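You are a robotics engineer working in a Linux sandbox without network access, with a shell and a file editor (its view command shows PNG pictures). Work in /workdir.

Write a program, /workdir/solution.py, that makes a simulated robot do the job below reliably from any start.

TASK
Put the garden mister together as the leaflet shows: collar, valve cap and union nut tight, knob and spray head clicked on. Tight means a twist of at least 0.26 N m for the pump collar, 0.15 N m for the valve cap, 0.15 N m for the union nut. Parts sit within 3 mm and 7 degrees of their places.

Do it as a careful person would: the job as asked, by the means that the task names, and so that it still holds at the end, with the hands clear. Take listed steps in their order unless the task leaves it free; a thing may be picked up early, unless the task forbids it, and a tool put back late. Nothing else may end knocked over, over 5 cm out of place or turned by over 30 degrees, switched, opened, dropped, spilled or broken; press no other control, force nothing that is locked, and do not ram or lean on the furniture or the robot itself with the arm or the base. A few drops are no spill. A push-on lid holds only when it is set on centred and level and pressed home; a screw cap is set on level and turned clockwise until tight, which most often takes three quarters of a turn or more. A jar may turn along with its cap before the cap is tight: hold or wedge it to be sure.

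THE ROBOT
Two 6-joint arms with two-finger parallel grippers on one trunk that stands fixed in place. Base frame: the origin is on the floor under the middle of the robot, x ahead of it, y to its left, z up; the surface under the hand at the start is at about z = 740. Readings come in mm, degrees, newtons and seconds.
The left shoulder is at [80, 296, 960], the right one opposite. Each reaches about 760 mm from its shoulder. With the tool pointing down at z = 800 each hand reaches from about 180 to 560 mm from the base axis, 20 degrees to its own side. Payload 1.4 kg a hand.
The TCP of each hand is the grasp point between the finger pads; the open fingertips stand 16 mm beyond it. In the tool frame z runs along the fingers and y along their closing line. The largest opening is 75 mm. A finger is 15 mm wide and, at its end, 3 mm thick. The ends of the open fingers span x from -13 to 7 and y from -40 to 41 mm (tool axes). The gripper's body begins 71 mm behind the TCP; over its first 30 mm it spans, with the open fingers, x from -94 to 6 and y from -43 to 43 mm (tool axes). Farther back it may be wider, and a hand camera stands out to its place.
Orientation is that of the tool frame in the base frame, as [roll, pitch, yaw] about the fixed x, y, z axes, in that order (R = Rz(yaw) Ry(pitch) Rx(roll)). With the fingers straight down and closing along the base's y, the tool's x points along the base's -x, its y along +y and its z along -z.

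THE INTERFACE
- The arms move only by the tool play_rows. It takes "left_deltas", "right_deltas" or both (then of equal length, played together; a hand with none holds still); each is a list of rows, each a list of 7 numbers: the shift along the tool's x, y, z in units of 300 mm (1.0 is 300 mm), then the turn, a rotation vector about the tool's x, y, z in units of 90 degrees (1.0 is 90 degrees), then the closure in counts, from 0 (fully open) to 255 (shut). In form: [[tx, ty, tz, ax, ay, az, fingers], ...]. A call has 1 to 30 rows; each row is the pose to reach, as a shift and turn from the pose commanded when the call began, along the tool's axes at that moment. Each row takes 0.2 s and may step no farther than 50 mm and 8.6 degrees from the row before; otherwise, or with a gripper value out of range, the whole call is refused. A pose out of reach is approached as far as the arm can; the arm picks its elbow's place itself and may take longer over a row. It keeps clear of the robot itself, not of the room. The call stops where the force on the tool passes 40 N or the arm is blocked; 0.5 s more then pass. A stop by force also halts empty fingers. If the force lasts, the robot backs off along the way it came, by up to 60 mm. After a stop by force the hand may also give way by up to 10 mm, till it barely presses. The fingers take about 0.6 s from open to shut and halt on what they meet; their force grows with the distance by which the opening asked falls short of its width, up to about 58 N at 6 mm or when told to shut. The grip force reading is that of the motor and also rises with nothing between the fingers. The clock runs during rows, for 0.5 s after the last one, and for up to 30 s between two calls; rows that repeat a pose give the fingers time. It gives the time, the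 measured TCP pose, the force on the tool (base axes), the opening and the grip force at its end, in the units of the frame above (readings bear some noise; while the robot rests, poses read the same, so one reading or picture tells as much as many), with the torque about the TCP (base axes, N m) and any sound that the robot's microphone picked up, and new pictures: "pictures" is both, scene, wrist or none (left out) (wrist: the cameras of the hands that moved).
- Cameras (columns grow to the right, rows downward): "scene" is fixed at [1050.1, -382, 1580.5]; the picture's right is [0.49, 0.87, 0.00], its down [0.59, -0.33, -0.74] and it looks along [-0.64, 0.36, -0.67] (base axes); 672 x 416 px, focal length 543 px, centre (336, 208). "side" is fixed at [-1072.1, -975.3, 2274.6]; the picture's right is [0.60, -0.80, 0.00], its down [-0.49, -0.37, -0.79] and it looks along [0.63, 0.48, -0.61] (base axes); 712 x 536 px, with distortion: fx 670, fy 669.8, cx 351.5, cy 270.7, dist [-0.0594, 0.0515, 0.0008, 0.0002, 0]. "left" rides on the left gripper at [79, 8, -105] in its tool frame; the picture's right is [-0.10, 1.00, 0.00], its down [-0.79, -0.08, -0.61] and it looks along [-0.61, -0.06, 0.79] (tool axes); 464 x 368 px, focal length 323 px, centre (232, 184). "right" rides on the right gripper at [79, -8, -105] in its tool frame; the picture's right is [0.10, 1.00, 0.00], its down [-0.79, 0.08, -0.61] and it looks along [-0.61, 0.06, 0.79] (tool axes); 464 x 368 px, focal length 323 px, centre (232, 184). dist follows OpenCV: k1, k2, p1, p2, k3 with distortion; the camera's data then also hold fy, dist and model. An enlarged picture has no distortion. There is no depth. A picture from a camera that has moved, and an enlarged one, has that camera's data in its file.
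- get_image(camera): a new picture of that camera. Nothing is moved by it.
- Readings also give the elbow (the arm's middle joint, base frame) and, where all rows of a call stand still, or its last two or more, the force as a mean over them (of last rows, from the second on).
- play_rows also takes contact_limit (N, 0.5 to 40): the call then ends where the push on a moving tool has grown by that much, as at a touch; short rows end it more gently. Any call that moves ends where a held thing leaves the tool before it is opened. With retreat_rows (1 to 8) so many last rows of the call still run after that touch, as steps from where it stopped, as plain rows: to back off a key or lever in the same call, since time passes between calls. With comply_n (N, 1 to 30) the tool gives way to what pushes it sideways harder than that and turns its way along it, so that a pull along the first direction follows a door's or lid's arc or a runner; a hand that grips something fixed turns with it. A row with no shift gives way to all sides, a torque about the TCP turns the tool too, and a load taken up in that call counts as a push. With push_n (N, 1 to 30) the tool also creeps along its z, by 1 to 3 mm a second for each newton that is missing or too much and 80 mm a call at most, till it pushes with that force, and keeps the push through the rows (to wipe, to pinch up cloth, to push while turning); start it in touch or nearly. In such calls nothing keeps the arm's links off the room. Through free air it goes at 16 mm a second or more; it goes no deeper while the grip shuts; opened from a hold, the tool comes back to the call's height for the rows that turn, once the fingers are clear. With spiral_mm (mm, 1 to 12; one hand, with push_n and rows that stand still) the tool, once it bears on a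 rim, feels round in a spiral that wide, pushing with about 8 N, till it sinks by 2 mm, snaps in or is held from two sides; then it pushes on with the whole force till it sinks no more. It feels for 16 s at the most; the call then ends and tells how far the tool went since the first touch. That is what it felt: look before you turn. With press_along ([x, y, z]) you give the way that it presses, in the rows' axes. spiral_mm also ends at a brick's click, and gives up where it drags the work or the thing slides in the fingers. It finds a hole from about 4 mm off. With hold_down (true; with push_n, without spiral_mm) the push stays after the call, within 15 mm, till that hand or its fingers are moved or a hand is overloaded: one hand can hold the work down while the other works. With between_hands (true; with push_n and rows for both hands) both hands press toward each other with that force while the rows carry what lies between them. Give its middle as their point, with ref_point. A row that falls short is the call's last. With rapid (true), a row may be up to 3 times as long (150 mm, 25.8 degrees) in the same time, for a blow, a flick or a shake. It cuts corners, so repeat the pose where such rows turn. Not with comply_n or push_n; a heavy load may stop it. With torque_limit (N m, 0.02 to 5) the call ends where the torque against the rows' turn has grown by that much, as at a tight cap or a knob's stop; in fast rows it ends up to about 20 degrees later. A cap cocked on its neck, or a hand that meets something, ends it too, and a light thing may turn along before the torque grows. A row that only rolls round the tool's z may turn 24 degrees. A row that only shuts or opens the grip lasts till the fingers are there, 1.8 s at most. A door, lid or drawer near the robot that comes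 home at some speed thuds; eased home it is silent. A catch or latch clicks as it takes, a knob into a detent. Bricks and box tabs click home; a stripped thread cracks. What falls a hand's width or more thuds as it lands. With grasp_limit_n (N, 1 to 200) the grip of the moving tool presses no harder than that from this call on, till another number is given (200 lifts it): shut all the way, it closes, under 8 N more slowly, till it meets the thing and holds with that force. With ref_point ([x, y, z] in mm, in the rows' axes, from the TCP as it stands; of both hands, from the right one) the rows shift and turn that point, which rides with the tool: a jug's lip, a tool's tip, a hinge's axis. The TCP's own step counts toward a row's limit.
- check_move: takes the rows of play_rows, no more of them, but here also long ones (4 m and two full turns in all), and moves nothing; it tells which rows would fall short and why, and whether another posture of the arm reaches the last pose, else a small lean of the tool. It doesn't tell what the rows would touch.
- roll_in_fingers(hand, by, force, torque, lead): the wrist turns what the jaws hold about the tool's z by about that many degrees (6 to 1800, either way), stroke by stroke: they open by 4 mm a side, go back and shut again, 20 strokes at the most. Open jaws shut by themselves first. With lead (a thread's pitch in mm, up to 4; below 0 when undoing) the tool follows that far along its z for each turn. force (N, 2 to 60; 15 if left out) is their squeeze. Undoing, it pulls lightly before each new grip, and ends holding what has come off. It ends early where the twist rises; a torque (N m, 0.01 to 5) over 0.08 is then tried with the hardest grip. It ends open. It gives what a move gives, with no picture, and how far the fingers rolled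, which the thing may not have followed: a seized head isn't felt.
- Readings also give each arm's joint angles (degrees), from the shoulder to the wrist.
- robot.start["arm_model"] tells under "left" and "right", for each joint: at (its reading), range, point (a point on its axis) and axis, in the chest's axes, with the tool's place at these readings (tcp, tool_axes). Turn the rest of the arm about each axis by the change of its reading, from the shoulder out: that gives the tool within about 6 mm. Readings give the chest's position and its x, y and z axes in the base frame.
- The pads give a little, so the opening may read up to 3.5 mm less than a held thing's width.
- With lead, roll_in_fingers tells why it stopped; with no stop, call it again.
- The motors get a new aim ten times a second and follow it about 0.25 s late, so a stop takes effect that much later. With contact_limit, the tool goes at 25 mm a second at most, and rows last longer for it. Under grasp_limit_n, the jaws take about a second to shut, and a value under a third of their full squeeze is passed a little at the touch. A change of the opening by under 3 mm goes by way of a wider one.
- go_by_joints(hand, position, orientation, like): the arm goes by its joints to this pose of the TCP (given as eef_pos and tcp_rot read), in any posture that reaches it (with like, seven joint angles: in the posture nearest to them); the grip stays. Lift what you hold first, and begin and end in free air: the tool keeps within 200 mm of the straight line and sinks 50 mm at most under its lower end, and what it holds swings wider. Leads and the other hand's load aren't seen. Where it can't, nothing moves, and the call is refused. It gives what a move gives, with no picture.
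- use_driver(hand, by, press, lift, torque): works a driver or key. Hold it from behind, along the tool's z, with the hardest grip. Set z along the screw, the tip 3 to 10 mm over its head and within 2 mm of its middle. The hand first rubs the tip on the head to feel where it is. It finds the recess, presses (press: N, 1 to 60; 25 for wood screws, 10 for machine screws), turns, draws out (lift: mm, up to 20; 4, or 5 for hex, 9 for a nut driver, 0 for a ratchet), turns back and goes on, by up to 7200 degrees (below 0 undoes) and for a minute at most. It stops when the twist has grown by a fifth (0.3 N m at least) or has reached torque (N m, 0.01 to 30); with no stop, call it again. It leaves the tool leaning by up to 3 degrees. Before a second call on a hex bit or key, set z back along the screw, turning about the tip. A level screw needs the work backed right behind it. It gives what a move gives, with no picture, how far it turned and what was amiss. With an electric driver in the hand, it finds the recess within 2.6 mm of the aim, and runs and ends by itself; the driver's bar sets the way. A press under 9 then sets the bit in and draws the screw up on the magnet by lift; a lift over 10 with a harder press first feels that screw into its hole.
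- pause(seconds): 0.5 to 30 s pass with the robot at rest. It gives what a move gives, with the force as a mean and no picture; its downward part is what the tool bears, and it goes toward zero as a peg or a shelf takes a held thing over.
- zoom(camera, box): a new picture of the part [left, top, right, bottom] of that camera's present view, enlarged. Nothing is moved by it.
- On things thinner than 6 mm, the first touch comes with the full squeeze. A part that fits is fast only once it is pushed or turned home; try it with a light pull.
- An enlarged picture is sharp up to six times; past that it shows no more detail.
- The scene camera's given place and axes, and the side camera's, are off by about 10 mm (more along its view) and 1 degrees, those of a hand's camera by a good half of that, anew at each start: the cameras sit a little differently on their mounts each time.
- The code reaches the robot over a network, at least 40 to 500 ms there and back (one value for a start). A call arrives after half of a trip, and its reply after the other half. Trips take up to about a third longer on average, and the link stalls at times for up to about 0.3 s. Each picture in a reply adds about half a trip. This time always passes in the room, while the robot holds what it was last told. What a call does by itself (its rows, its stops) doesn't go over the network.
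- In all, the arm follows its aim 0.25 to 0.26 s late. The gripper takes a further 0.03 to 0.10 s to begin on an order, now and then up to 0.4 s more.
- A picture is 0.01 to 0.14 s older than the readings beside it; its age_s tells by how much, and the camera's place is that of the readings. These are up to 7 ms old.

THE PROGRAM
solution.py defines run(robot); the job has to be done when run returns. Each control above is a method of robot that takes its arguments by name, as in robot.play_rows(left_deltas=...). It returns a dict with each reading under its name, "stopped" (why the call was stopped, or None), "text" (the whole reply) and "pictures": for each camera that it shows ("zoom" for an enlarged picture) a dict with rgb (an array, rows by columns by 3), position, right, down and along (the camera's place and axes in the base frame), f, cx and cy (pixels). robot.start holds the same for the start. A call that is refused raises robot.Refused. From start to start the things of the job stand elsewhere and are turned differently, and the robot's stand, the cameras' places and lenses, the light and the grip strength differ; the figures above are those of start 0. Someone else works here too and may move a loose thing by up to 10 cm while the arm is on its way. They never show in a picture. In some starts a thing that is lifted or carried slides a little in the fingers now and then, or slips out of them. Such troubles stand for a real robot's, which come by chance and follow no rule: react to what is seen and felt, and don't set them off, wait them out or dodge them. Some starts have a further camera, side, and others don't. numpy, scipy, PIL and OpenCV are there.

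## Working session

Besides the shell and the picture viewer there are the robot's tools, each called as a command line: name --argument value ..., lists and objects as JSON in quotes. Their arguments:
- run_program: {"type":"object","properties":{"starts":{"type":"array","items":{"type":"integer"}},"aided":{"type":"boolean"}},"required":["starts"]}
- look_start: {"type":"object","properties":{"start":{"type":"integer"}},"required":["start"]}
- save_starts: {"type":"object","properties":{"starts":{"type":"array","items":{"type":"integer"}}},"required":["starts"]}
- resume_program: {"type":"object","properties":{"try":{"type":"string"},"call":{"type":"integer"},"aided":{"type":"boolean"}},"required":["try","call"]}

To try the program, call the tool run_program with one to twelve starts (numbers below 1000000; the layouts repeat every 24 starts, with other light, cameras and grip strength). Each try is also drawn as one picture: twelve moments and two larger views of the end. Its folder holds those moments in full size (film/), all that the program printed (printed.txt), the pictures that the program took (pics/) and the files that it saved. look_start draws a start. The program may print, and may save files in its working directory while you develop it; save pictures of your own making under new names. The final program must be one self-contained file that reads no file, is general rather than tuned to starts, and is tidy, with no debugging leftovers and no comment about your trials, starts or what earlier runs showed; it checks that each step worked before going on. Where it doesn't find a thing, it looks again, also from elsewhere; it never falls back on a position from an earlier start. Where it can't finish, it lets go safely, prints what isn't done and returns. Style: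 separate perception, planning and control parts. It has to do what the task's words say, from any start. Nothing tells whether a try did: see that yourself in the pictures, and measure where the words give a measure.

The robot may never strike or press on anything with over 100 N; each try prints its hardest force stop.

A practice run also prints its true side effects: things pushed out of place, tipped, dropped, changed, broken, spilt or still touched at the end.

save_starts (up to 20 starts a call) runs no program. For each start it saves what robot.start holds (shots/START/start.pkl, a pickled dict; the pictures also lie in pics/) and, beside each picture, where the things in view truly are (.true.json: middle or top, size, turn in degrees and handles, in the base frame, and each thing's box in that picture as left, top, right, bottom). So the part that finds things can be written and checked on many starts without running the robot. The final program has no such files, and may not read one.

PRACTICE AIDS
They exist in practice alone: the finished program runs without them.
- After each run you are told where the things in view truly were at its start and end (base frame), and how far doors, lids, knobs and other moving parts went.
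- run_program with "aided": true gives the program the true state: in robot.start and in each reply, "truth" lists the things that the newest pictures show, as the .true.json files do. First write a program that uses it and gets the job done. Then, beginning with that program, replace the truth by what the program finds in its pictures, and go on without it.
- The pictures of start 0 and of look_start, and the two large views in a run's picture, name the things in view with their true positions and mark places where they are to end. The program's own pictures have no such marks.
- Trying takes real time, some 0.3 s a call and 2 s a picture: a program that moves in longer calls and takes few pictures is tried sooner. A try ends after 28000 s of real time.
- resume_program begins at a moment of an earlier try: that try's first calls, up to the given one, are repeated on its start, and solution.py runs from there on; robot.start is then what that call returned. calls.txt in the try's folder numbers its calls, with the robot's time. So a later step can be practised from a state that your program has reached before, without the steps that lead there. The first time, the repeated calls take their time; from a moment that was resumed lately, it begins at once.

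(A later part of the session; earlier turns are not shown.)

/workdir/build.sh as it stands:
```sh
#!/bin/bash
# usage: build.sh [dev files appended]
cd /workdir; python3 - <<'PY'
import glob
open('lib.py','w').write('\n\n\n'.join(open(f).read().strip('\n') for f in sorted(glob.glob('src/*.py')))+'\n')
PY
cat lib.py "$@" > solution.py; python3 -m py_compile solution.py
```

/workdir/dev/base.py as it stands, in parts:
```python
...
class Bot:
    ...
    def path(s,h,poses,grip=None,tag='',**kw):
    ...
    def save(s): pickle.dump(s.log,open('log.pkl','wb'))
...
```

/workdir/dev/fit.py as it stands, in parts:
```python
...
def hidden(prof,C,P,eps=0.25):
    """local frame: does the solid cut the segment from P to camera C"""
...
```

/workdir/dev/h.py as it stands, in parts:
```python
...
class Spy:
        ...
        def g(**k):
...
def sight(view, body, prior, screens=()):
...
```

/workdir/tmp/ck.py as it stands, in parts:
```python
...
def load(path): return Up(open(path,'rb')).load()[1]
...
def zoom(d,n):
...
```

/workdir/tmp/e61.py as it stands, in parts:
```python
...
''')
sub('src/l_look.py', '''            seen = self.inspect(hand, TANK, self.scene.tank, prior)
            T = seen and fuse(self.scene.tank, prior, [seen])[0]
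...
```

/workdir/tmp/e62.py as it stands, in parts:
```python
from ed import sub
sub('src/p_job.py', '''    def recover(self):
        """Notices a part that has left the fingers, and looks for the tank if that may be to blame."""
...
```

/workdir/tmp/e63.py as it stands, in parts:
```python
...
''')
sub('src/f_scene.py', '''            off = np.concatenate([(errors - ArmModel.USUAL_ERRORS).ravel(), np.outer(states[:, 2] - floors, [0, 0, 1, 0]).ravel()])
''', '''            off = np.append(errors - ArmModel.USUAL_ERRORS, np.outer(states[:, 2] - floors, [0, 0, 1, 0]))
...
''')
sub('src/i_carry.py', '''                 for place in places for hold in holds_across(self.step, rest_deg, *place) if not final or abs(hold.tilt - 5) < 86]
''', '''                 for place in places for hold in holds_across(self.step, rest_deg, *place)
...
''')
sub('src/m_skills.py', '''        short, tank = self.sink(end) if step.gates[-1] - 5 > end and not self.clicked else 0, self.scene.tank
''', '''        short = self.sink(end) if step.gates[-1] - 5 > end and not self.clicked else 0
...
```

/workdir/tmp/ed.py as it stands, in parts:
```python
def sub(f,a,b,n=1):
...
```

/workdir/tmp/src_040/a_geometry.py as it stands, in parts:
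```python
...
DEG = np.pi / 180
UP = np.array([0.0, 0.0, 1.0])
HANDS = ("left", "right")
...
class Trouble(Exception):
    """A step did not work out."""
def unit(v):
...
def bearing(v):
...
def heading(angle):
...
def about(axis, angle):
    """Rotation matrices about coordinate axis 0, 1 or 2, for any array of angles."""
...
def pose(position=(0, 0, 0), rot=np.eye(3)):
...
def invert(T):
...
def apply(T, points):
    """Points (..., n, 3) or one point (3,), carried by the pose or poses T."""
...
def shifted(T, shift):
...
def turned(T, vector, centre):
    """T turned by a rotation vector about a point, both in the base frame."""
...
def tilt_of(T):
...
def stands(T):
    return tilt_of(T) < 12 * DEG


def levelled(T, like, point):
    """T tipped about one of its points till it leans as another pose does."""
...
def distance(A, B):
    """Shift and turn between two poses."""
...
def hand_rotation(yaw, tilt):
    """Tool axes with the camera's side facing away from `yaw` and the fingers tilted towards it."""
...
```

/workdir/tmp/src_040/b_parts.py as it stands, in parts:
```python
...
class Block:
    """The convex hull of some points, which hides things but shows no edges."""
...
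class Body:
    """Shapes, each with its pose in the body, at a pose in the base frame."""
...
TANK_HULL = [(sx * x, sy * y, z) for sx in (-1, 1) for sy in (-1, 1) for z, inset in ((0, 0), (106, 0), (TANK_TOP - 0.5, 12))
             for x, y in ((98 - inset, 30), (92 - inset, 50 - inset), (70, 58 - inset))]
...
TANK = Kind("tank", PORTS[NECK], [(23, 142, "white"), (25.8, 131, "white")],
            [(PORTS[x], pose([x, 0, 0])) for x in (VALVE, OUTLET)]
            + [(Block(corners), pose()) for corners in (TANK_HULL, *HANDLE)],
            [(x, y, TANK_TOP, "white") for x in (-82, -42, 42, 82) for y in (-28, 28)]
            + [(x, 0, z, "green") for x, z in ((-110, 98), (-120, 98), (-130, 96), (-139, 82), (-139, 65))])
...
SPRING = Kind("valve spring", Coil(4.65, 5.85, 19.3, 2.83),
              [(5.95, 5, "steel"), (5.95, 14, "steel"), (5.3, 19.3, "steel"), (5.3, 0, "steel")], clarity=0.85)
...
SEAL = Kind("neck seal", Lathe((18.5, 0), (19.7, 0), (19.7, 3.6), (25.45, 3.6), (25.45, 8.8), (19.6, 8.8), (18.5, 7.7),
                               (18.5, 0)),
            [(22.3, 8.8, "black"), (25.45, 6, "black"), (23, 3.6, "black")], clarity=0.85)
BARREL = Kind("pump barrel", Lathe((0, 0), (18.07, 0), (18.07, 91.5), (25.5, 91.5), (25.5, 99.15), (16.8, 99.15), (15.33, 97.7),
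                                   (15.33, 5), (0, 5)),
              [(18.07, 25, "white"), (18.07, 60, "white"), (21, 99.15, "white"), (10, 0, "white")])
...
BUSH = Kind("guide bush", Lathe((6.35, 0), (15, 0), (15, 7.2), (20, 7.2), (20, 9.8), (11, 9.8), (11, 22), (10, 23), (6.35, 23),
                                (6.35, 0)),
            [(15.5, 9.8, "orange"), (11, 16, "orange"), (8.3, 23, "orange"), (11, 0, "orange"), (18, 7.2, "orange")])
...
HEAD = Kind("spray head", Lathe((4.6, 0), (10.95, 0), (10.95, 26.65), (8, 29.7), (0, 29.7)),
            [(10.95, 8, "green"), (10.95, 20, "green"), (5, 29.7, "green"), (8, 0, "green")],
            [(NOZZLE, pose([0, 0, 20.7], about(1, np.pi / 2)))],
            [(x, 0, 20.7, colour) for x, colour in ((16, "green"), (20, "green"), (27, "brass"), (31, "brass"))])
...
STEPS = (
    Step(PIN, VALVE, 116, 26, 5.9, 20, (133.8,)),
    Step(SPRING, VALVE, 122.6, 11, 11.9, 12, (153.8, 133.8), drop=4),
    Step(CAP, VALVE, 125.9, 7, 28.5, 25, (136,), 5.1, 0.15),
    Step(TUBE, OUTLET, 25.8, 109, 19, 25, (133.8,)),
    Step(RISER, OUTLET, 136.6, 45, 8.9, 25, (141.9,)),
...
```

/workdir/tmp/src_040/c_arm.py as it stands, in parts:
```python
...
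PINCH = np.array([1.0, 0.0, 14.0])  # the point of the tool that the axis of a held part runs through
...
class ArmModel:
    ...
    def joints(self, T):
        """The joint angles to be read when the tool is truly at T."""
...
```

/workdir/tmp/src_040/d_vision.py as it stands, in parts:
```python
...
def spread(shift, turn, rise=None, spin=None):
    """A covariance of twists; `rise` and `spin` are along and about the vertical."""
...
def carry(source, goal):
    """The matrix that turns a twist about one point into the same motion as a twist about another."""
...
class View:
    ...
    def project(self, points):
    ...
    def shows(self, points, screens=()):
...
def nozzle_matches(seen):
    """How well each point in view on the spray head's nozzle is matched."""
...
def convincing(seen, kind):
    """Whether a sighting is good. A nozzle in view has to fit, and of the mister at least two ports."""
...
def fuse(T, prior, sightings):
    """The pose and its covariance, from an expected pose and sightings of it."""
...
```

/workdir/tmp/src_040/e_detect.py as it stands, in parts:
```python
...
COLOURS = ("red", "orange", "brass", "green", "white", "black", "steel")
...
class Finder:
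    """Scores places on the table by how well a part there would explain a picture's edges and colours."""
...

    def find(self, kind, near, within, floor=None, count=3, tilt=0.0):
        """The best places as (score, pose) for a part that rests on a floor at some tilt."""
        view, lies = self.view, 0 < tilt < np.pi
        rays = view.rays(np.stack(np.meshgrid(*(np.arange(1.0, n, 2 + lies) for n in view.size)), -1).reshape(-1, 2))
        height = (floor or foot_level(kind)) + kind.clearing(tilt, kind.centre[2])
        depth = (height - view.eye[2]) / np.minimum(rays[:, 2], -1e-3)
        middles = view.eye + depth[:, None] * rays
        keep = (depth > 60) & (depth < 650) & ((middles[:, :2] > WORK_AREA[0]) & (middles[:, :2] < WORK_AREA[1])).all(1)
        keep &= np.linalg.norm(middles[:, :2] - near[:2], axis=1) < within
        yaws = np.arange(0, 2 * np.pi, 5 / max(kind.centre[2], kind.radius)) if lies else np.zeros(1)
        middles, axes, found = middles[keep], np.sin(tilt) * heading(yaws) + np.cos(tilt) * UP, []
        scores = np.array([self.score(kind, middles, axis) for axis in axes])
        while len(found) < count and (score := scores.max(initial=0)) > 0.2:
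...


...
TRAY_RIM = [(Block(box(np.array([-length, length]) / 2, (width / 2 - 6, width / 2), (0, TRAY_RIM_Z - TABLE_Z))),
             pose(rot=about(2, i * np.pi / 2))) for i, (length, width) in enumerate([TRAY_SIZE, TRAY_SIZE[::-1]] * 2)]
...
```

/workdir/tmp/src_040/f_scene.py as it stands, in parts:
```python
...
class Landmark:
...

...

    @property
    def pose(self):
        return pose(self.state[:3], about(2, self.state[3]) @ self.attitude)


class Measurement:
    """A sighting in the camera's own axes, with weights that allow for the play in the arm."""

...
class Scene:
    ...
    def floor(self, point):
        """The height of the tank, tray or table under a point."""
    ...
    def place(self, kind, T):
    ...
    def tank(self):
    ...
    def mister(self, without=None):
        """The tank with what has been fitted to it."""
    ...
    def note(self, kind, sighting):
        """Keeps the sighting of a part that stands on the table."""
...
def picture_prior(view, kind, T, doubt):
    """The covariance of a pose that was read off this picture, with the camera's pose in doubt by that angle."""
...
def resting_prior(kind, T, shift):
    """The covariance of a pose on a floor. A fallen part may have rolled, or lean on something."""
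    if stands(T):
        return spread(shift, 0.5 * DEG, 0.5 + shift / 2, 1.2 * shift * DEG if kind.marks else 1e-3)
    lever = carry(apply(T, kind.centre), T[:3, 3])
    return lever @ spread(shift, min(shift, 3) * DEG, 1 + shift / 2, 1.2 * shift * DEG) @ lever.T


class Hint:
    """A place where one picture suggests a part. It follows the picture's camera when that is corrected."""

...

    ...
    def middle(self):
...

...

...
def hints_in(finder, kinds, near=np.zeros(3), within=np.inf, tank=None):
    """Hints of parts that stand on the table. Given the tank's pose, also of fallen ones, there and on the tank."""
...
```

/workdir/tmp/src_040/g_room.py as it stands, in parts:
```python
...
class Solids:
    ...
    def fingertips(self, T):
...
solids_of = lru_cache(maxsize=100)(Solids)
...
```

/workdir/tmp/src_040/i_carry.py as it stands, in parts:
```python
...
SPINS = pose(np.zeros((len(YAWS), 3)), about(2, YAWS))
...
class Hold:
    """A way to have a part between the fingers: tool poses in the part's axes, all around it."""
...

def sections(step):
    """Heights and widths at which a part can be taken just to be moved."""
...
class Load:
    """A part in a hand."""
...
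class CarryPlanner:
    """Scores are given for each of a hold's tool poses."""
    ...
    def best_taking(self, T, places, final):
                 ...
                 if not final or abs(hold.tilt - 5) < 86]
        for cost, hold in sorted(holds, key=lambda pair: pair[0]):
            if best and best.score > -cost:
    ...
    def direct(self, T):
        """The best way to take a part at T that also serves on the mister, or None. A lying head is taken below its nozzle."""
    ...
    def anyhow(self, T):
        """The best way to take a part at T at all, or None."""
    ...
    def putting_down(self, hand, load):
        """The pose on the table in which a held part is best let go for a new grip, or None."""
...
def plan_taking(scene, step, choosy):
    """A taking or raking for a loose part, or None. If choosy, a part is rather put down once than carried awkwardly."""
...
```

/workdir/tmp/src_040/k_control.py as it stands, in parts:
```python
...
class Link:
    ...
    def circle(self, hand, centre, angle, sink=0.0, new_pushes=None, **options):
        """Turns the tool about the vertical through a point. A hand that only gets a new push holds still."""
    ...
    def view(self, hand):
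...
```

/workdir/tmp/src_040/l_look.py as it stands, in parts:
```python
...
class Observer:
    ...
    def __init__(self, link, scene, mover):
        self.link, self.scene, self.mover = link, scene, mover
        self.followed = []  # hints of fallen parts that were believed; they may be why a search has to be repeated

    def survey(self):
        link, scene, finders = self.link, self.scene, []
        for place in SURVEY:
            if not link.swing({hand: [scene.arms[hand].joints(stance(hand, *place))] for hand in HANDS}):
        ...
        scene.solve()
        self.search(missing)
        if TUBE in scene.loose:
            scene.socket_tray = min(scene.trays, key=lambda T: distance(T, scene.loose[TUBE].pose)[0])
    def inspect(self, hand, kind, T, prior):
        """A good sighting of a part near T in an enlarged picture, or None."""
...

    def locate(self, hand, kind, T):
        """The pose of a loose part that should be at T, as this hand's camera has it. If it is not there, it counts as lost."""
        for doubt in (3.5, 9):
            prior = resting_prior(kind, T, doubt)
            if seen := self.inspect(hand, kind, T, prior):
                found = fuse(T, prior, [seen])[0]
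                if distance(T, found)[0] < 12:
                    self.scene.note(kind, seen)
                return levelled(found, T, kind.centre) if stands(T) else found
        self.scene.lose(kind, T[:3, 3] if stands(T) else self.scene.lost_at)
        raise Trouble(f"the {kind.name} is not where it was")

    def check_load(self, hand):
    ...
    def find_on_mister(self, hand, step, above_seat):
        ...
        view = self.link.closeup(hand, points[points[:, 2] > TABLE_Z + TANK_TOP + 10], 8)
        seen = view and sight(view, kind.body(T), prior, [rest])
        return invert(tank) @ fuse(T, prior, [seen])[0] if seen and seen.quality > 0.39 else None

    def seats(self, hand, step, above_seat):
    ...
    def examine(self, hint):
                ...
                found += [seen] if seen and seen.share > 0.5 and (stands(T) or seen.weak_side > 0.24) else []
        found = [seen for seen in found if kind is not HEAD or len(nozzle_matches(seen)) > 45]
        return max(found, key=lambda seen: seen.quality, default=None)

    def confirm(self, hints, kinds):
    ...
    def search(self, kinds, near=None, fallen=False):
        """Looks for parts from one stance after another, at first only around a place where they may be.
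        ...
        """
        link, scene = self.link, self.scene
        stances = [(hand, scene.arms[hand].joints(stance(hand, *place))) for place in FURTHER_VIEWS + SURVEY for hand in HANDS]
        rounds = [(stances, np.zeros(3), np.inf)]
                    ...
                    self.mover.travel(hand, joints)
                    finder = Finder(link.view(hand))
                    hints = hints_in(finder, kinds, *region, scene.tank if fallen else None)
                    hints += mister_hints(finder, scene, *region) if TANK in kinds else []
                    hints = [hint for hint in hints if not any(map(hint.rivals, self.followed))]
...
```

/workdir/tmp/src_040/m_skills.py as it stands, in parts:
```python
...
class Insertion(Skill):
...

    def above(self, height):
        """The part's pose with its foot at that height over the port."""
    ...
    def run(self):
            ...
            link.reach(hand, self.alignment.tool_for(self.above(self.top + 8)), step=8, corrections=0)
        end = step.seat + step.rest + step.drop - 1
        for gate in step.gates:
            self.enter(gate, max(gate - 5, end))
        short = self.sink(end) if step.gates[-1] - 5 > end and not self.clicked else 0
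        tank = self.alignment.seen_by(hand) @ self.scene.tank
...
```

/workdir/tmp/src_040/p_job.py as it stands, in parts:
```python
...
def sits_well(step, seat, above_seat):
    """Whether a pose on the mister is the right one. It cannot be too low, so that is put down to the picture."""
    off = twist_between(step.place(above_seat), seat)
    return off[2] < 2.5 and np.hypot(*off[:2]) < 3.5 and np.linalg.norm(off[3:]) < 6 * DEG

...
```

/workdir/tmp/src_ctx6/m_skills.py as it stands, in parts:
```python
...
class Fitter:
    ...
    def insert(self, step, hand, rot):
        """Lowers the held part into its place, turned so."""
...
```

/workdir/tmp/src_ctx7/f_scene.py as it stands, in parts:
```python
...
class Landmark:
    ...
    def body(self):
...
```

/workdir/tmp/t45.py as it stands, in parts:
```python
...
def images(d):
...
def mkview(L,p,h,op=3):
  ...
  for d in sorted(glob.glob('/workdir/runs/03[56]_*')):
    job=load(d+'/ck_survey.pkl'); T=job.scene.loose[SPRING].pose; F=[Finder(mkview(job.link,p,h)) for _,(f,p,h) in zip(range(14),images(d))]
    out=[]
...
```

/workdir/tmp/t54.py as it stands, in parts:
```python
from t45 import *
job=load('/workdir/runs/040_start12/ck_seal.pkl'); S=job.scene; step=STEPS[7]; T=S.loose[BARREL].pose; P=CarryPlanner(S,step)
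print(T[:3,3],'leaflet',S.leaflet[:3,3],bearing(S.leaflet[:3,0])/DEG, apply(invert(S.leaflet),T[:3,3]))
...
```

View /workdir/tmp/v.png

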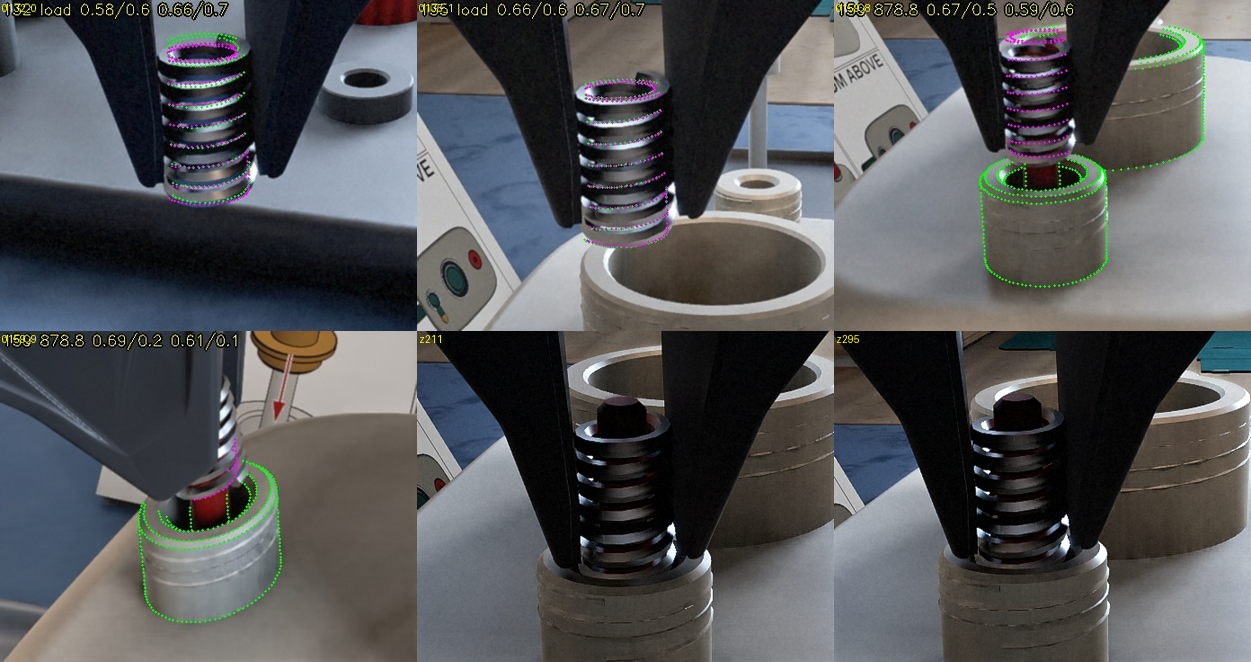

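```bash
cd /workdir/tmp; cat > e64.py <<'EOF'
from ed import sub
# --- leaning parts
sub('src/a_geometry.py', 'return tilt_of(T) < 12 * DEG', 'return tilt_of(T) < 4 * DEG')
sub('src/m_skills.py', '''        if stands(T):
            scene.place(load.kind, pose(T[:3, 3] * [1, 1, 0] + scene.floor(T[:3, 3]) * UP, T[:3, :3]))
''', '''        if tilt_of(T) < 12 * DEG:
            upright = levelled(T, pose(), np.zeros(3))
            scene.place(load.kind, shifted(upright, (scene.floor(T[:3, 3]) - T[2, 3]) * UP))
''')
sub('src/f_scene.py', '''class Hint:
''', '''def leaning_prior(kind, T):
    """The covariance of the pose of a part that may be up on a rim with one side."""
    lever = carry(apply(T, kind.centre), T[:3, 3])
    return lever @ spread(3, 5 * DEG, 2.5) @ lever.T


class Hint:
''')
sub('src/l_look.py', '''        for doubt in (3.5, 9):
            prior = resting_prior(kind, T, doubt)
            if seen := self.inspect(hand, kind, T, prior):
                found = fuse(T, prior, [seen])[0]
                if distance(T, found)[0] < 12:
                    self.scene.note(kind, seen)
                return levelled(found, T, kind.centre) if stands(T) else found
''', '''        for doubt in (3.5, 9):
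            prior = resting_prior(kind, T, doubt)
            if seen := self.inspect(hand, kind, T, prior):
                found = fuse(T, prior, [seen])[0]
                if distance(T, found)[0] < 12:
                    self.scene.note(kind, seen)
                return levelled(found, T, kind.centre) if stands(T) else found
        if seen := self.inspect_leaning(hand, kind, T):
            return seen.pose
''')
sub('src/l_look.py', '''    def locate(self, hand, kind, T):
''', '''    def inspect_leaning(self, hand, kind, T):
        """The same for a part that may lean. With that much freedom, only a very good fit counts."""
        seen = self.inspect(hand, kind, T, leaning_prior(kind, T)) if kind not in (TANK, SPRING) else None
        return seen if seen and seen.quality > 0.56 * kind.clarity and seen.weak_side > 0.3 else None

    def locate(self, hand, kind, T):
''')
sub('src/l_look.py', '''        seen = view and sight(view, kind.body(T), prior, [rest])
        return invert(tank) @ fuse(T, prior, [seen])[0] if seen and seen.quality > 0.39 else None
''', '''        for prior, least in [(prior, 0.39)] + [(leaning_prior(kind, T), 0.56 * kind.clarity)] * (kind is not SPRING):
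            seen = view and sight(view, kind.body(T), prior, [rest])
            if seen and seen.quality > least:
                return invert(tank) @ fuse(T, prior, [seen])[0]
        return None
''')
sub('src/l_look.py', '''        found = [seen for seen in found if kind is not HEAD or len(nozzle_matches(seen)) > 45]
        return max(found, key=lambda seen: seen.quality, default=None)
''', '''        if not found and stands(hint.pose) and hint.score > 0.42:
            found = filter(None, [self.inspect_leaning(hint.view.hand, kind, hint.pose)])
        found = [seen for seen in found if kind is not HEAD or len(nozzle_matches(seen)) > 45]
        best = max(found, key=lambda seen: seen.quality, default=None)
        return self.right_way_round(best) if best and kind is TANK else best

    def right_way_round(self, seen):
        """The tank's ports look much alike from either end, so the handle has a say in which sighting is right."""
        T = turned(seen.pose, np.pi * UP, seen.pose[:3, 3])
        against = sum(finder.handle_score(T) - finder.handle_score(seen.pose) for finder in self.finders)
        reverse = self.inspect(seen.view.hand, TANK, T, picture_prior(seen.view, TANK, T, 0.4 * DEG))
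        return reverse if 0.2 * against > seen.quality - (reverse.quality if reverse else 0.3) else seen
''')
sub('src/l_look.py', '''        self.followed = []  #''', '''        self.finders = []   # of the pictures of the last look around
        self.followed = []  #''')
sub('src/l_look.py', '''        link, scene, finders = self.link, self.scene, []
''', '''        link, scene, finders = self.link, self.scene, self.finders
''')
sub('src/l_look.py', '''        self.search(missing)
''', '''        missing = self.search(missing)
        if TANK in missing:
            raise Trouble("the tank is nowhere to be seen")
        self.search(missing, fallen=True)
''')
sub('src/l_look.py', '''        link, scene = self.link, self.scene
        stances = [''', '''        link, scene, self.finders = self.link, self.scene, []
        stances = [''')
sub('src/l_look.py', '''                    finder = Finder(link.view(hand))
''', '''                    finder = Finder(link.view(hand))
                    self.finders.append(finder)
''')
sub('src/e_detect.py', '''    def find(self, kind, near''', '''    def handle_score(self, T):
        """Above zero if the handle of a tank at T shows, below if it fails to, and zero if it is hidden."""
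        points = apply(T, np.array([mark[:3] for mark in TANK.marks if mark[3] == "green"], float))
        x, y = self.view.project(points[self.view.shows(points, [Body([(Block(TANK_HULL), pose())], T)])]).astype(int).T
        return (self.colours[COLOURS.index("green"), y, x] - 0.35).sum() / len(points)

    def find(self, kind, near''')
# --- lip hold
sub('src/i_carry.py', '''def sections(step):''', '''def holds_by_lip():
    """Holds of the barrel by the two faces of its flange. The hand lies on its side, in which way it reaches farthest."""
    turns = [hand_rotation(0.0, np.pi / 2) @ about(2, side * np.pi / 2) for side in (-1, 1)]
    return [Hold(hand, SPINS @ pose([-23.2, 0, 95.3] - R @ PINCH, R), 7.6, 90) for hand in HANDS for R in turns]


def sections(step):''')
sub('src/i_carry.py', '''        for cost, hold in sorted(holds, key''', '''        holds += [(3.5, hold) for hold in holds_by_lip()] if self.kind is BARREL and not final and not rest_deg else []
        for cost, hold in sorted(holds, key''')
# --- spring held low
sub('src/m_skills.py', '''        end = step.seat + step.rest + step.drop - 1
''', '''        end = step.seat + step.rest + step.drop - 1
        if step.drop:
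            end = max(end, step.gates[-1] + 1.5 - self.protrusion)
''')
sub('src/m_skills.py', '''    def above(self, height):''', '''    @property
    def protrusion(self):
        """How far the part's foot is below the fingertips."""
        tool = self.link.tool(self.hand)
        return solids_of(self.hand, 0).fingertips(tool) - (tool @ self.alignment.grip)[2, 3]

    def above(self, height):''')
EOF
python3 e64.py; cd ..; ./build.sh dev/h.py; grep -n "stands(" src/*.py | cut -c1-150
cat > tmp/t55.py <<'EOF'
from t45 import *
# leaning bush
d='/workdir/runs/040_start13'; job=load(d+'/ck_survey.pkl')
for n,h,p in ((39,'left',[296,238.7,742]),(47,'left',[294.3,236.4,742]),(53,'left',[294,236.2,742]),(57,'right',[295.8,239.4,742]),(62,'right',[293.1,235.5,742]),(65,'left',[291.9,242.1,742])):
    v=mkview(job.link,zoom(d,n),h); T=pose(np.array(p,float)); s=sight(v,BUSH.body(T),leaning_prior(BUSH,T),[Body(TRAY_RIM,t) for t in job.scene.trays])
    print(n,round(s.quality,2),round(s.weak_side,2),s.pose[:3,3],round(tilt_of(s.pose)/DEG,1),round(bearing(s.pose[:3,2])/DEG))
    if n==47: B=s.pose
S=load(d+'/ck_plunger.pkl').scene; S.place(BUSH,B); t=time.time(); g=plan_taking(S,STEPS[9],True); print(g and (g.hand,g.score,g.final,np.arccos(-g.tool[2,2])/DEG),time.time()-t)
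# cocked seal
d='/workdir/runs/040_start12'; job=load(d+'/ck_seal.pkl'); S=job.scene
for n,h in ((751,'left'),(755,'right'),(759,'left')):
    v=mkview(job.link,zoom(d,n-1),h); pr=spread(4,0.4*DEG,1.5,3*DEG); s=sight(v,S.mister(),pr); tank=fuse(S.tank,pr,[s])[0]
    v=mkview(job.link,zoom(d,n),h); T=tank@STEPS[6].place(); s=sight(v,SEAL.body(T),leaning_prior(SEAL,T),[Body(S.mister(without=SEAL).pieces,tank)])
    seat=invert(tank)@fuse(T,leaning_prior(SEAL,T),[s])[0]; print(n,round(s.quality,2),seat[:3,3],tilt_of(seat)/DEG,sits_well(STEPS[6],seat,0))
# lip
t=time.time(); g=plan_taking(S,STEPS[7],True); print(g and (g.hand,g.score,g.final,g.opening),time.time()-t)
if g:
    T=S.loose[BARREL].pose; print(S.arms[g.hand].joints(T@g.tool)/DEG)
    del S.loose[BARREL]; t=time.time(); R=CarryPlanner(S,STEPS[7]).putting_down(g.hand,Load(BARREL,invert(g.tool),g.width,False)); print(R,time.time()-t); print(S.arms[g.hand].joints(R@g.tool)/DEG)
EOF
cd tmp; OMP_NUM_THREADS=1 python3 t55.py
```

```text
src/a_geometry.py:102:def stands(T):
src/f_scene.py:63:        self.loose[kind] = Landmark(kind, np.append(T[:3, 3], turn), np.eye(3) if stands(T) else about(2, -turn) @ T[:3, :3])
src/f_scene.py:99:        if stands(mark.pose) and mark.state[2] < TRAY_Z + 15:
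src/f_scene.py:159:    if stands(T):
src/i_carry.py:131:        rest_deg, best = 0 if stands(T) else round(tilt_of(T) / DEG), None
src/i_carry.py:149:        return self.best_taking(T, [(5 if self.kind is HEAD and not stands(T) else self.step.low + 5, self.step.width)], True)
src/i_carry.py:218:                scores[abs(wrap(YAWS - YAWS[i])) < (np.inf if stands(rest) and not self.kind.marks else 28 * DEG)] = -np.inf
src/l_look.py:129:                return levelled(found, T, kind.centre) if stands(T) else found
src/l_look.py:132:        self.scene.lose(kind, T[:3, 3] if stands(T) else self.scene.lost_at)
src/l_look.py:225:                prior = picture_prior(hint.view, kind, T, 1 * DEG) if stands(T) else resting_prior(kind, T, 4)
src/l_look.py:227:                found += [seen] if seen and seen.share > 0.5 and (stands(T) or seen.weak_side > 0.24) else []
src/l_look.py:228:        if not found and stands(hint.pose) and hint.score > 0.42:
src/l_look.py:259:                self.followed += [] if stands(seen.pose) and best.floor < TRAY_RIM_Z else [best]
39 0.79 0.74 [296.8 238.2 743.1] 9.7 -176
47 0.75 0.69 [296.8 237.5 743.1] 9.8 -177
53 0.77 0.72 [296.3 235.5 744.7] 9.6 -180
57 0.81 0.69 [297.5 239.  744.9] 9.7 -177
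62 0.79 0.63 [296.1 238.3 746. ] 9.6 -176
65 0.77 0.73 [294.9 237.8 742.3] 9.5 -178
('right', np.float64(-1.635727759518422), True, np.float64(39.99999999999999)) 2.2186546325683594
751 0.64 [ -2.9  -1.5 140.8] 5.023189734591159 True
755 0.57 [ -0.9  -0.4 139.7] 5.051619456116626 True
759 0.65 [ -3.3  -1.8 140.5] 4.86872629430297 False
('left', np.float64(-3.888161738983349), False, 23.6) 1.591566801071167
[ -4.6  91.7  40.3 -38.  -15.5 -88.7]
[[  0.5  -0.9   0.  600. ]
 [  0.9   0.5   0.  340. ]
 [  0.    0.    1.  744. ]
 [  0.    0.    0.    1. ]] 1.2122297286987305
[-16.3  66.7 101.6 -74.3  56.1 -88.9]
```

```bash
cd /workdir/tmp; cat > t56.py <<'EOF'
from t45 import *
for d in sorted(glob.glob('/workdir/runs/03[89]_*')+glob.glob('/workdir/runs/040_*')):
    job=load(d+'/ck_survey.pkl'); T=job.scene.tank; F=[Finder(mkview(job.link,p,h)) for _,(f,p,h) in zip(range(14),images(d))]
    U=turned(T,np.pi*UP,T[:3,3]); print(d[14:],round(bearing(T[:3,0])/DEG),round(sum(f.handle_score(T) for f in F),2),round(sum(f.handle_score(U) for f in F),2),flush=True)
    if d.endswith('15'):
        S=job.scene; S.place(TANK,U); t=time.time(); H=[x for f in F for x in hints_in(f,[HEAD],tank=U)]; print(time.time()-t)
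        for x in sorted(H,key=lambda x:-x.score)[:8]: print(round(x.score,2),x.middle,round(tilt_of(x.pose)/DEG),x.pose[:3,2],x.pose[:3,0],x.view.hand)
EOF
OMP_NUM_THREADS=1 python3 t56.py; python3 -c "
import json
for t in json.load(open('/workdir/shots/15/pics/000_scene.true.json')):
    if 'head' in t['name']: print(t)" 2>&1 | tail -1
```

```text
038_start0 14 0.57 -1.26
038_start2 -85 1.49 -1.54
038_start5 74 1.72 -1.19
038_start7 -172 2.23 -0.77
039_start24 14 0.7 -1.26
039_start28 52 1.25 -1.47
039_start32 -88 2.01 -1.61
039_start33 -83 1.26 -1.54
040_start12 -61 2.51 -0.91
040_start13 -92 0.96 -1.68
040_start14 90 0.66 -1.33
040_start15 -40 -0.98 1.18
5.435067176818848
0.61 [ 239.2 -272.7  753. ] 90 [ 1.  -0.2  0. ] [-0.2 -1.  -0.1] left
0.55 [ 236.6 -257.2  756.9] 180 [ 0. -0. -1.] [-0.3 -0.9  0. ] left
0.51 [593.3  -0.5 756.9] 180 [ 0. -0. -1.] [0.7 0.8 0. ] right
0.49 [592.3  -6.7 756.9] 0 [0. 0. 1.] [-0.  1.  0.] right
0.48 [339.5 417.3 753. ] 90 [ 0.9  0.3 -0. ] [ 0.3 -0.9 -0.2] left
0.48 [ 237.5 -274.6  756.9] 0 [-0.  0.  1.] [0.4 0.9 0. ] left
0.48 [ 246.  -251.1  756.9] 0 [-0.  0.  1.] [-0.5 -0.8 -0. ] left
0.47 [338.4 402.9 756.9] 0 [0. 0. 1.] [-1.  0.  0.] left
TypeError: string indices must be integers, not 'str'
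```

```bash
cd /workdir/tmp; cat > e65.py <<'EOF'
from ed import sub
sub('src/p_job.py', '''np.hypot(*off[:2]) < 3.5 and np.linalg.norm(off[3:]) < 6 * DEG''', '''np.hypot(*off[:2]) < 3.5 and np.hypot(*off[3:5]) < 4 * DEG and abs(off[5]) < 6 * DEG''')
sub('src/i_carry.py', '''5 if self.kind is HEAD and not stands(T) else self.step.low + 5, self.step.width)], True)''', '''5 if self.kind is HEAD and T[2, 2] < 0.7 else self.step.low + 5, self.step.width)], True)''')
sub('src/l_look.py', '''T[:3, 3] if stands(T) else self.scene.lost_at)''', '''T[:3, 3] if T[2, 2] > 0.95 else self.scene.lost_at)''')
sub('src/l_look.py', '''[] if stands(seen.pose) and best.floor''', '''[] if stands(best.pose) and best.floor''')
EOF
python3 e65.py; cd ..; ./build.sh dev/h.py; cat > tmp/t57.py <<'EOF'
from t45 import *
def show(S,step,T):
    S.place(step.kind,T); t=time.time(); g=plan_taking(S,step,False); print(step.kind.name,g and (g.hand,round(g.score,1),getattr(g,'final','rake'),round(np.arccos(-g.tool[2,2])/DEG),S.arms[g.hand].joints(T@g.tool)/DEG),round(time.time()-t))
    if g and not getattr(g,'final',True):
        del S.loose[step.kind]; R=CarryPlanner(S,step).putting_down(g.hand,Load(step.kind,invert(g.tool),g.width,False)); print('  down',R is not None and (R[:3,3],tilt_of(R)/DEG))
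d='/workdir/runs/040_start12'; S=load(d+'/ck_seal.pkl').scene; del S.fitted[SEAL]
show(S,STEPS[6],S.tank@pose([-2.9,-1.5,140.8],about(1,5*DEG)))
d='/workdir/runs/040_start15'; job=load(d+'/ck_survey.pkl'); S=job.scene; T=S.tank; U=turned(T,np.pi*UP,T[:3,3]); S.place(TANK,U)
F=[Finder(mkview(job.link,p,h)) for _,(f,p,h) in zip(range(14),images(d))]
H=sorted([x for f in F for x in hints_in(f,[HEAD],tank=U)],key=lambda x:-x.score); x=H[0]
s=sight(x.view,HEAD.body(x.pose),resting_prior(HEAD,x.pose,4)); print(s.quality,convincing(s,HEAD),len(nozzle_matches(s)),s.weak_side,s.pose)
for st in STEPS[:-2]: S.loose.pop(st.kind,None); S.fitted[st.kind]=st.place()
show(S,STEPS[-2],s.pose)
im=x.view.picture['rgb'].copy()
for u in x.view.project(s.points): cv2.circle(im,tuple(int(a) for a in u),0,(255,255,0),-1)
Image.fromarray(im[::-1,::-1]).resize((928,736)).save('/workdir/tmp/v.png')
EOF
cd tmp; rm -f v.png; OMP_NUM_THREADS=1 python3 t57.py
```

```text
neck seal ('right', np.float64(-1.6), True, 40, array([27. , 42.4, 71.1, 23.9,  5.7,  0.4])) 4
0.5957641354724309 True 5 0.4547205575580073 [[  -0.2    0.     1.   222.7]
 [  -1.     0.2   -0.2 -267.9]
 [  -0.2   -1.    -0.   751.6]
 [   0.     0.     0.     1. ]]
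spray head None 5
```

View /workdir/tmp/v.png

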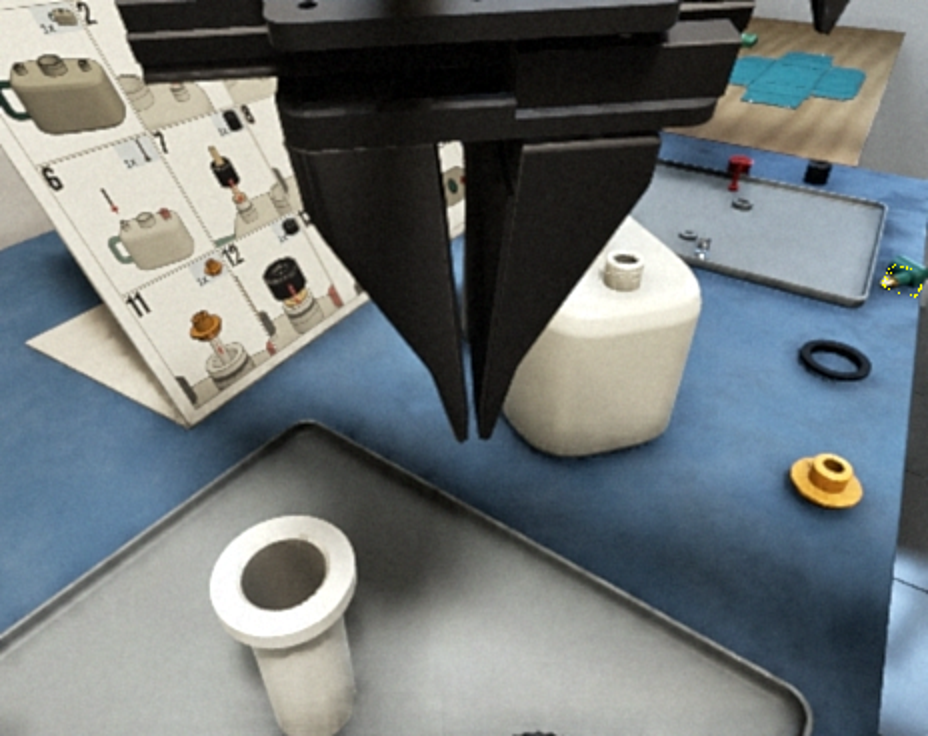

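```bash
cd /workdir; grep -E "inspect.*spray head \[ *2[0-9][0-9]" runs/040_start15/log.txt | cut -c1-100 | awk 'NR%2==1'; python3 - <<'EOF'
import sys,json; sys.path.insert(0,'/workdir/tmp')
from ck import *
j=json.load(open('/workdir/shots/15/pics/000_scene.true.json')); j=j.get('things',j)
print([t for t in j if 'head' in t['name']])
for n in (59,61,69,71,83,95): Image.fromarray(zoom('/workdir/runs/040_start15',n)['rgb'][::-1,::-1]).save(f'/workdir/tmp/z{n}.png')
EOF
rm -f tmp/v.png; python3 tmp/mont.py tmp/v.png 3 0.8 tmp/z{59,61,69,71,83,95}.png
```

```text
[57] inspect left spray head [ 232.9 -224.4  742. ] 0.23/1.0 REJECT
[59] inspect left spray head [ 240.6 -253.   742. ] 0.21/1.0 REJECT
[61] inspect left spray head [ 235.4 -283.3  742. ] 0.27/1.0 REJECT
[69] inspect left spray head [ 239.1 -263.3  742. ] 0.23/1.0 REJECT
[71] inspect left spray head [ 234.2 -285.7  742. ] 0.24/1.0 REJECT
[83] inspect right spray head [ 239.6 -302.8  742. ] 0.19/1.0 REJECT
[95] inspect left spray head [ 242.8 -275.5  742. ] 0.20/1.0 REJECT
[97] inspect left spray head [ 231.3 -294.8  742. ] 0.21/1.0 REJECT
[105] inspect left spray head [ 231.2 -255.4  742. ] 0.28/1.0 REJECT
[125] inspect right spray head [ 241.7 -287.9  742. ] 0.15/0.5 REJECT
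[147] inspect left spray head [ 242.4 -251.1  742. ] 0.19/1.0 REJECT
[149] inspect left spray head [ 239.9 -278.6  742. ] 0.26/1.0 REJECT
[{'name': 'spray head', 'centre': [249.0, -287.0, 749.0], 'size': [22.0, 47.0, 30.0], 'yaw': -129.0, 'tilt': 90, 'foot_top_z': [735.0, 764.0], 'box': [233, 229, 256, 245]}]
```

View /workdir/tmp/v.png

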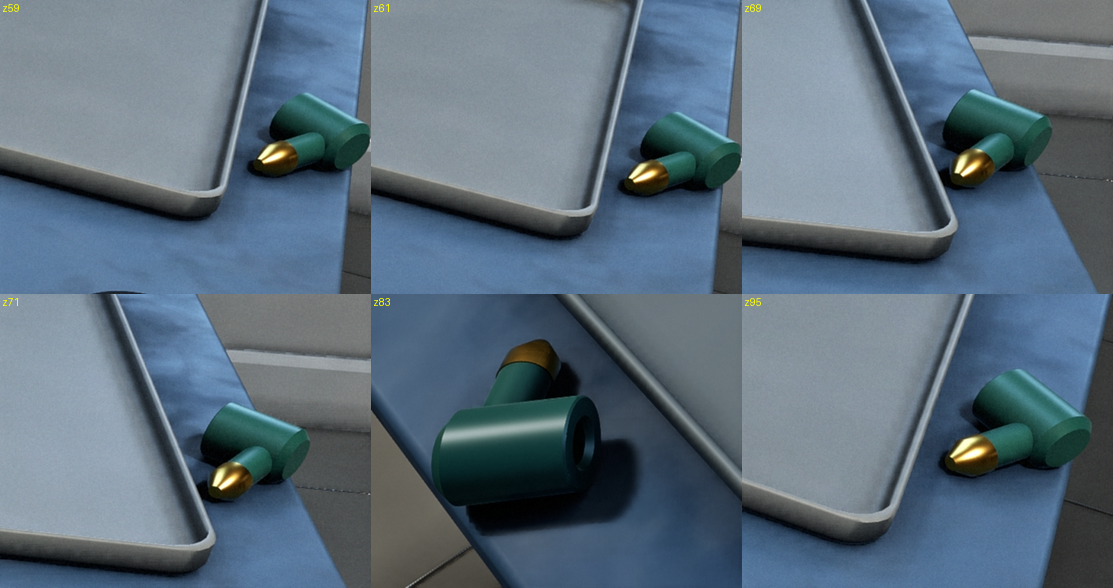

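```bash
cd /workdir; cat > tmp/t58.py <<'EOF'
from t45 import *
d='/workdir/runs/040_start15'; job=load(d+'/ck_survey.pkl'); S=job.scene; T=S.tank; U=turned(T,np.pi*UP,T[:3,3]); S.place(TANK,U)
z=heading(141*DEG); x=unit(heading(51*DEG)-0.15*UP); T=pose(np.array([236,-294,751.])-14.85*z,np.column_stack([x,np.cross(z,x),z]))
for n,h in ((61,'left'),(71,'left'),(83,'right'),(125,'right')):
    v=mkview(job.link,zoom(d,n),h); s=sight(v,HEAD.body(T),resting_prior(HEAD,T,4)); print(n,round(s.quality,2),len(nozzle_matches(s)),round(s.weak_side,2),apply(s.pose,HEAD.centre),bearing(s.pose[:3,2])/DEG,s.pose[2,:3])
    if n==83: B=s.pose
for st in STEPS[:-2]: S.loose.pop(st.kind,None); S.fitted[st.kind]=st.place()
pickle.dump(B,open('head15.pkl','wb'))
step=STEPS[-2]; S.place(HEAD,B); t=time.time(); P=CarryPlanner(S,step)
for g in (P.direct(B),P.anyhow(B)):
    print(g and (g.hand,round(g.score,1),g.final,round(np.arccos(-g.tool[2,2])/DEG),g.opening,apply(g.tool,PINCH),S.arms[g.hand].joints(B@g.tool)/DEG),round(time.time()-t))
    if g and not g.final:
        del S.loose[HEAD]; R=CarryPlanner(S,step).putting_down(g.hand,Load(HEAD,invert(g.tool),g.width,False)); print('  down',R is not None and (R[:3,3],tilt_of(R)/DEG))
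S.loose.pop(HEAD,None)
for f,p,h in list(images(d))[:42]:
    F=Finder(mkview(job.link,p,h)); H=[x for x in hints_in(F,[HEAD],tank=U) if np.linalg.norm(x.middle[:2]-[236,-294])<45]
    if H: print(os.path.basename(f),[(round(float(x.score),2),round(tilt_of(x.pose)/DEG),round(bearing(x.pose[:3,2])/DEG),round(np.linalg.norm(x.middle-apply(B,HEAD.centre)))) for x in H], round(np.linalg.norm(F.view.eye-B[:3,3])))
EOF
cd tmp; OMP_NUM_THREADS=1 python3 t58.py
```

```text
61 0.66 81 0.56 [ 231.9 -294.1  749.9] 139.3216633852533 [-0.1 -1.  -0. ]
71 0.69 86 0.61 [ 231.7 -293.   750.5] 139.1672437704243 [-0.1 -1.  -0. ]
83 0.61 141 0.49 [ 233.2 -298.9  752.7] 139.35074513865112 [-0.2 -1.  -0. ]
125 0.69 181 0.6 [ 234.1 -297.6  753.4] 139.47889970752357 [-0.2 -1.  -0. ]
None 4
('right', np.float64(-18.4), False, 106, np.float64(30.9), array([0.4, 1.4, 4. ]), array([-16.7,  25.8, 136.8,  27.6,   7.7, -23.5])) 4
  down (array([ 334.3, -263.8,  755. ]), np.float64(90.0))
003_right.png [(0.45, 180, 0, 11)] 327
016_left.png [(0.48, 0, 123, 25), (0.48, 0, 123, 50), (0.61, 90, -13, 27), (0.55, 180, 0, 42)] 769
081_left.png [(0.51, 0, 90, 36), (0.46, 0, 90, 14), (0.59, 90, 154, 10), (0.41, 90, 116, 20), (0.58, 180, 0, 39), (0.42, 180, 0, 14)] 701
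097_right.png [(0.52, 0, 0, 9), (0.41, 90, 0, 19), (0.34, 90, 174, 3), (0.46, 180, 0, 16)] 434
111_left.png [(0.51, 0, 0, 26), (0.44, 0, 0, 6), (0.44, 90, -13, 27), (0.41, 90, 135, 5), (0.55, 180, 0, 30), (0.44, 180, 0, 7)] 631
122_left.png [(0.51, 0, 0, 44), (0.58, 180, 0, 44)] 764
142_right.png [(0.43, 0, 177, 15), (0.44, 180, 0, 12)] 372
168_left.png [(0.53, 0, 0, 49), (0.49, 0, 0, 22), (0.61, 90, -13, 19), (0.36, 90, 135, 20), (0.57, 180, 0, 38)] 768
```

```bash
cd /workdir && ls && wc -l src/*.py && cat build.sh && ls dev && ls runs | tail -8
```

```text
__pycache__
build.sh
dev
lib.py
pics
runs
shots
solution.py
src
start0
tmp
   135 src/a_geometry.py
   307 src/b_parts.py
   144 src/c_arm.py
   276 src/d_vision.py
   179 src/e_detect.py
   351 src/f_scene.py
   158 src/g_room.py
   164 src/h_grasp.py
   243 src/i_carry.py
   190 src/k_control.py
   292 src/l_look.py
   232 src/m_skills.py
   164 src/n_screw.py
   144 src/p_job.py
  2979 total
#!/bin/bash
# usage: build.sh [dev files appended]
cd /workdir; python3 - <<'PY'
import glob
open('lib.py','w').write('\n\n\n'.join(open(f).read().strip('\n') for f in sorted(glob.glob('src/*.py')))+'\n')
PY
cat lib.py "$@" > solution.py; python3 -m py_compile solution.py
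ba.py
ba2.py
base.py
drops.py
e1.py
e2.py
e3.py
e4.py
e5.py
e6.py
fing.py
fit.py
h.py
kfit.py
off.py
off2.py
shapefit.py
shapes.py
shapes0.py
t.py
tankfit.py
x1.py
x10.py
x11.py
x2.py
x3.py
x4.py
x5.py
x6.py
x7.py
x8.py
x9.py
039_start24
039_start28
039_start32
039_start33
040_start12
040_start13
040_start14
040_start15
```

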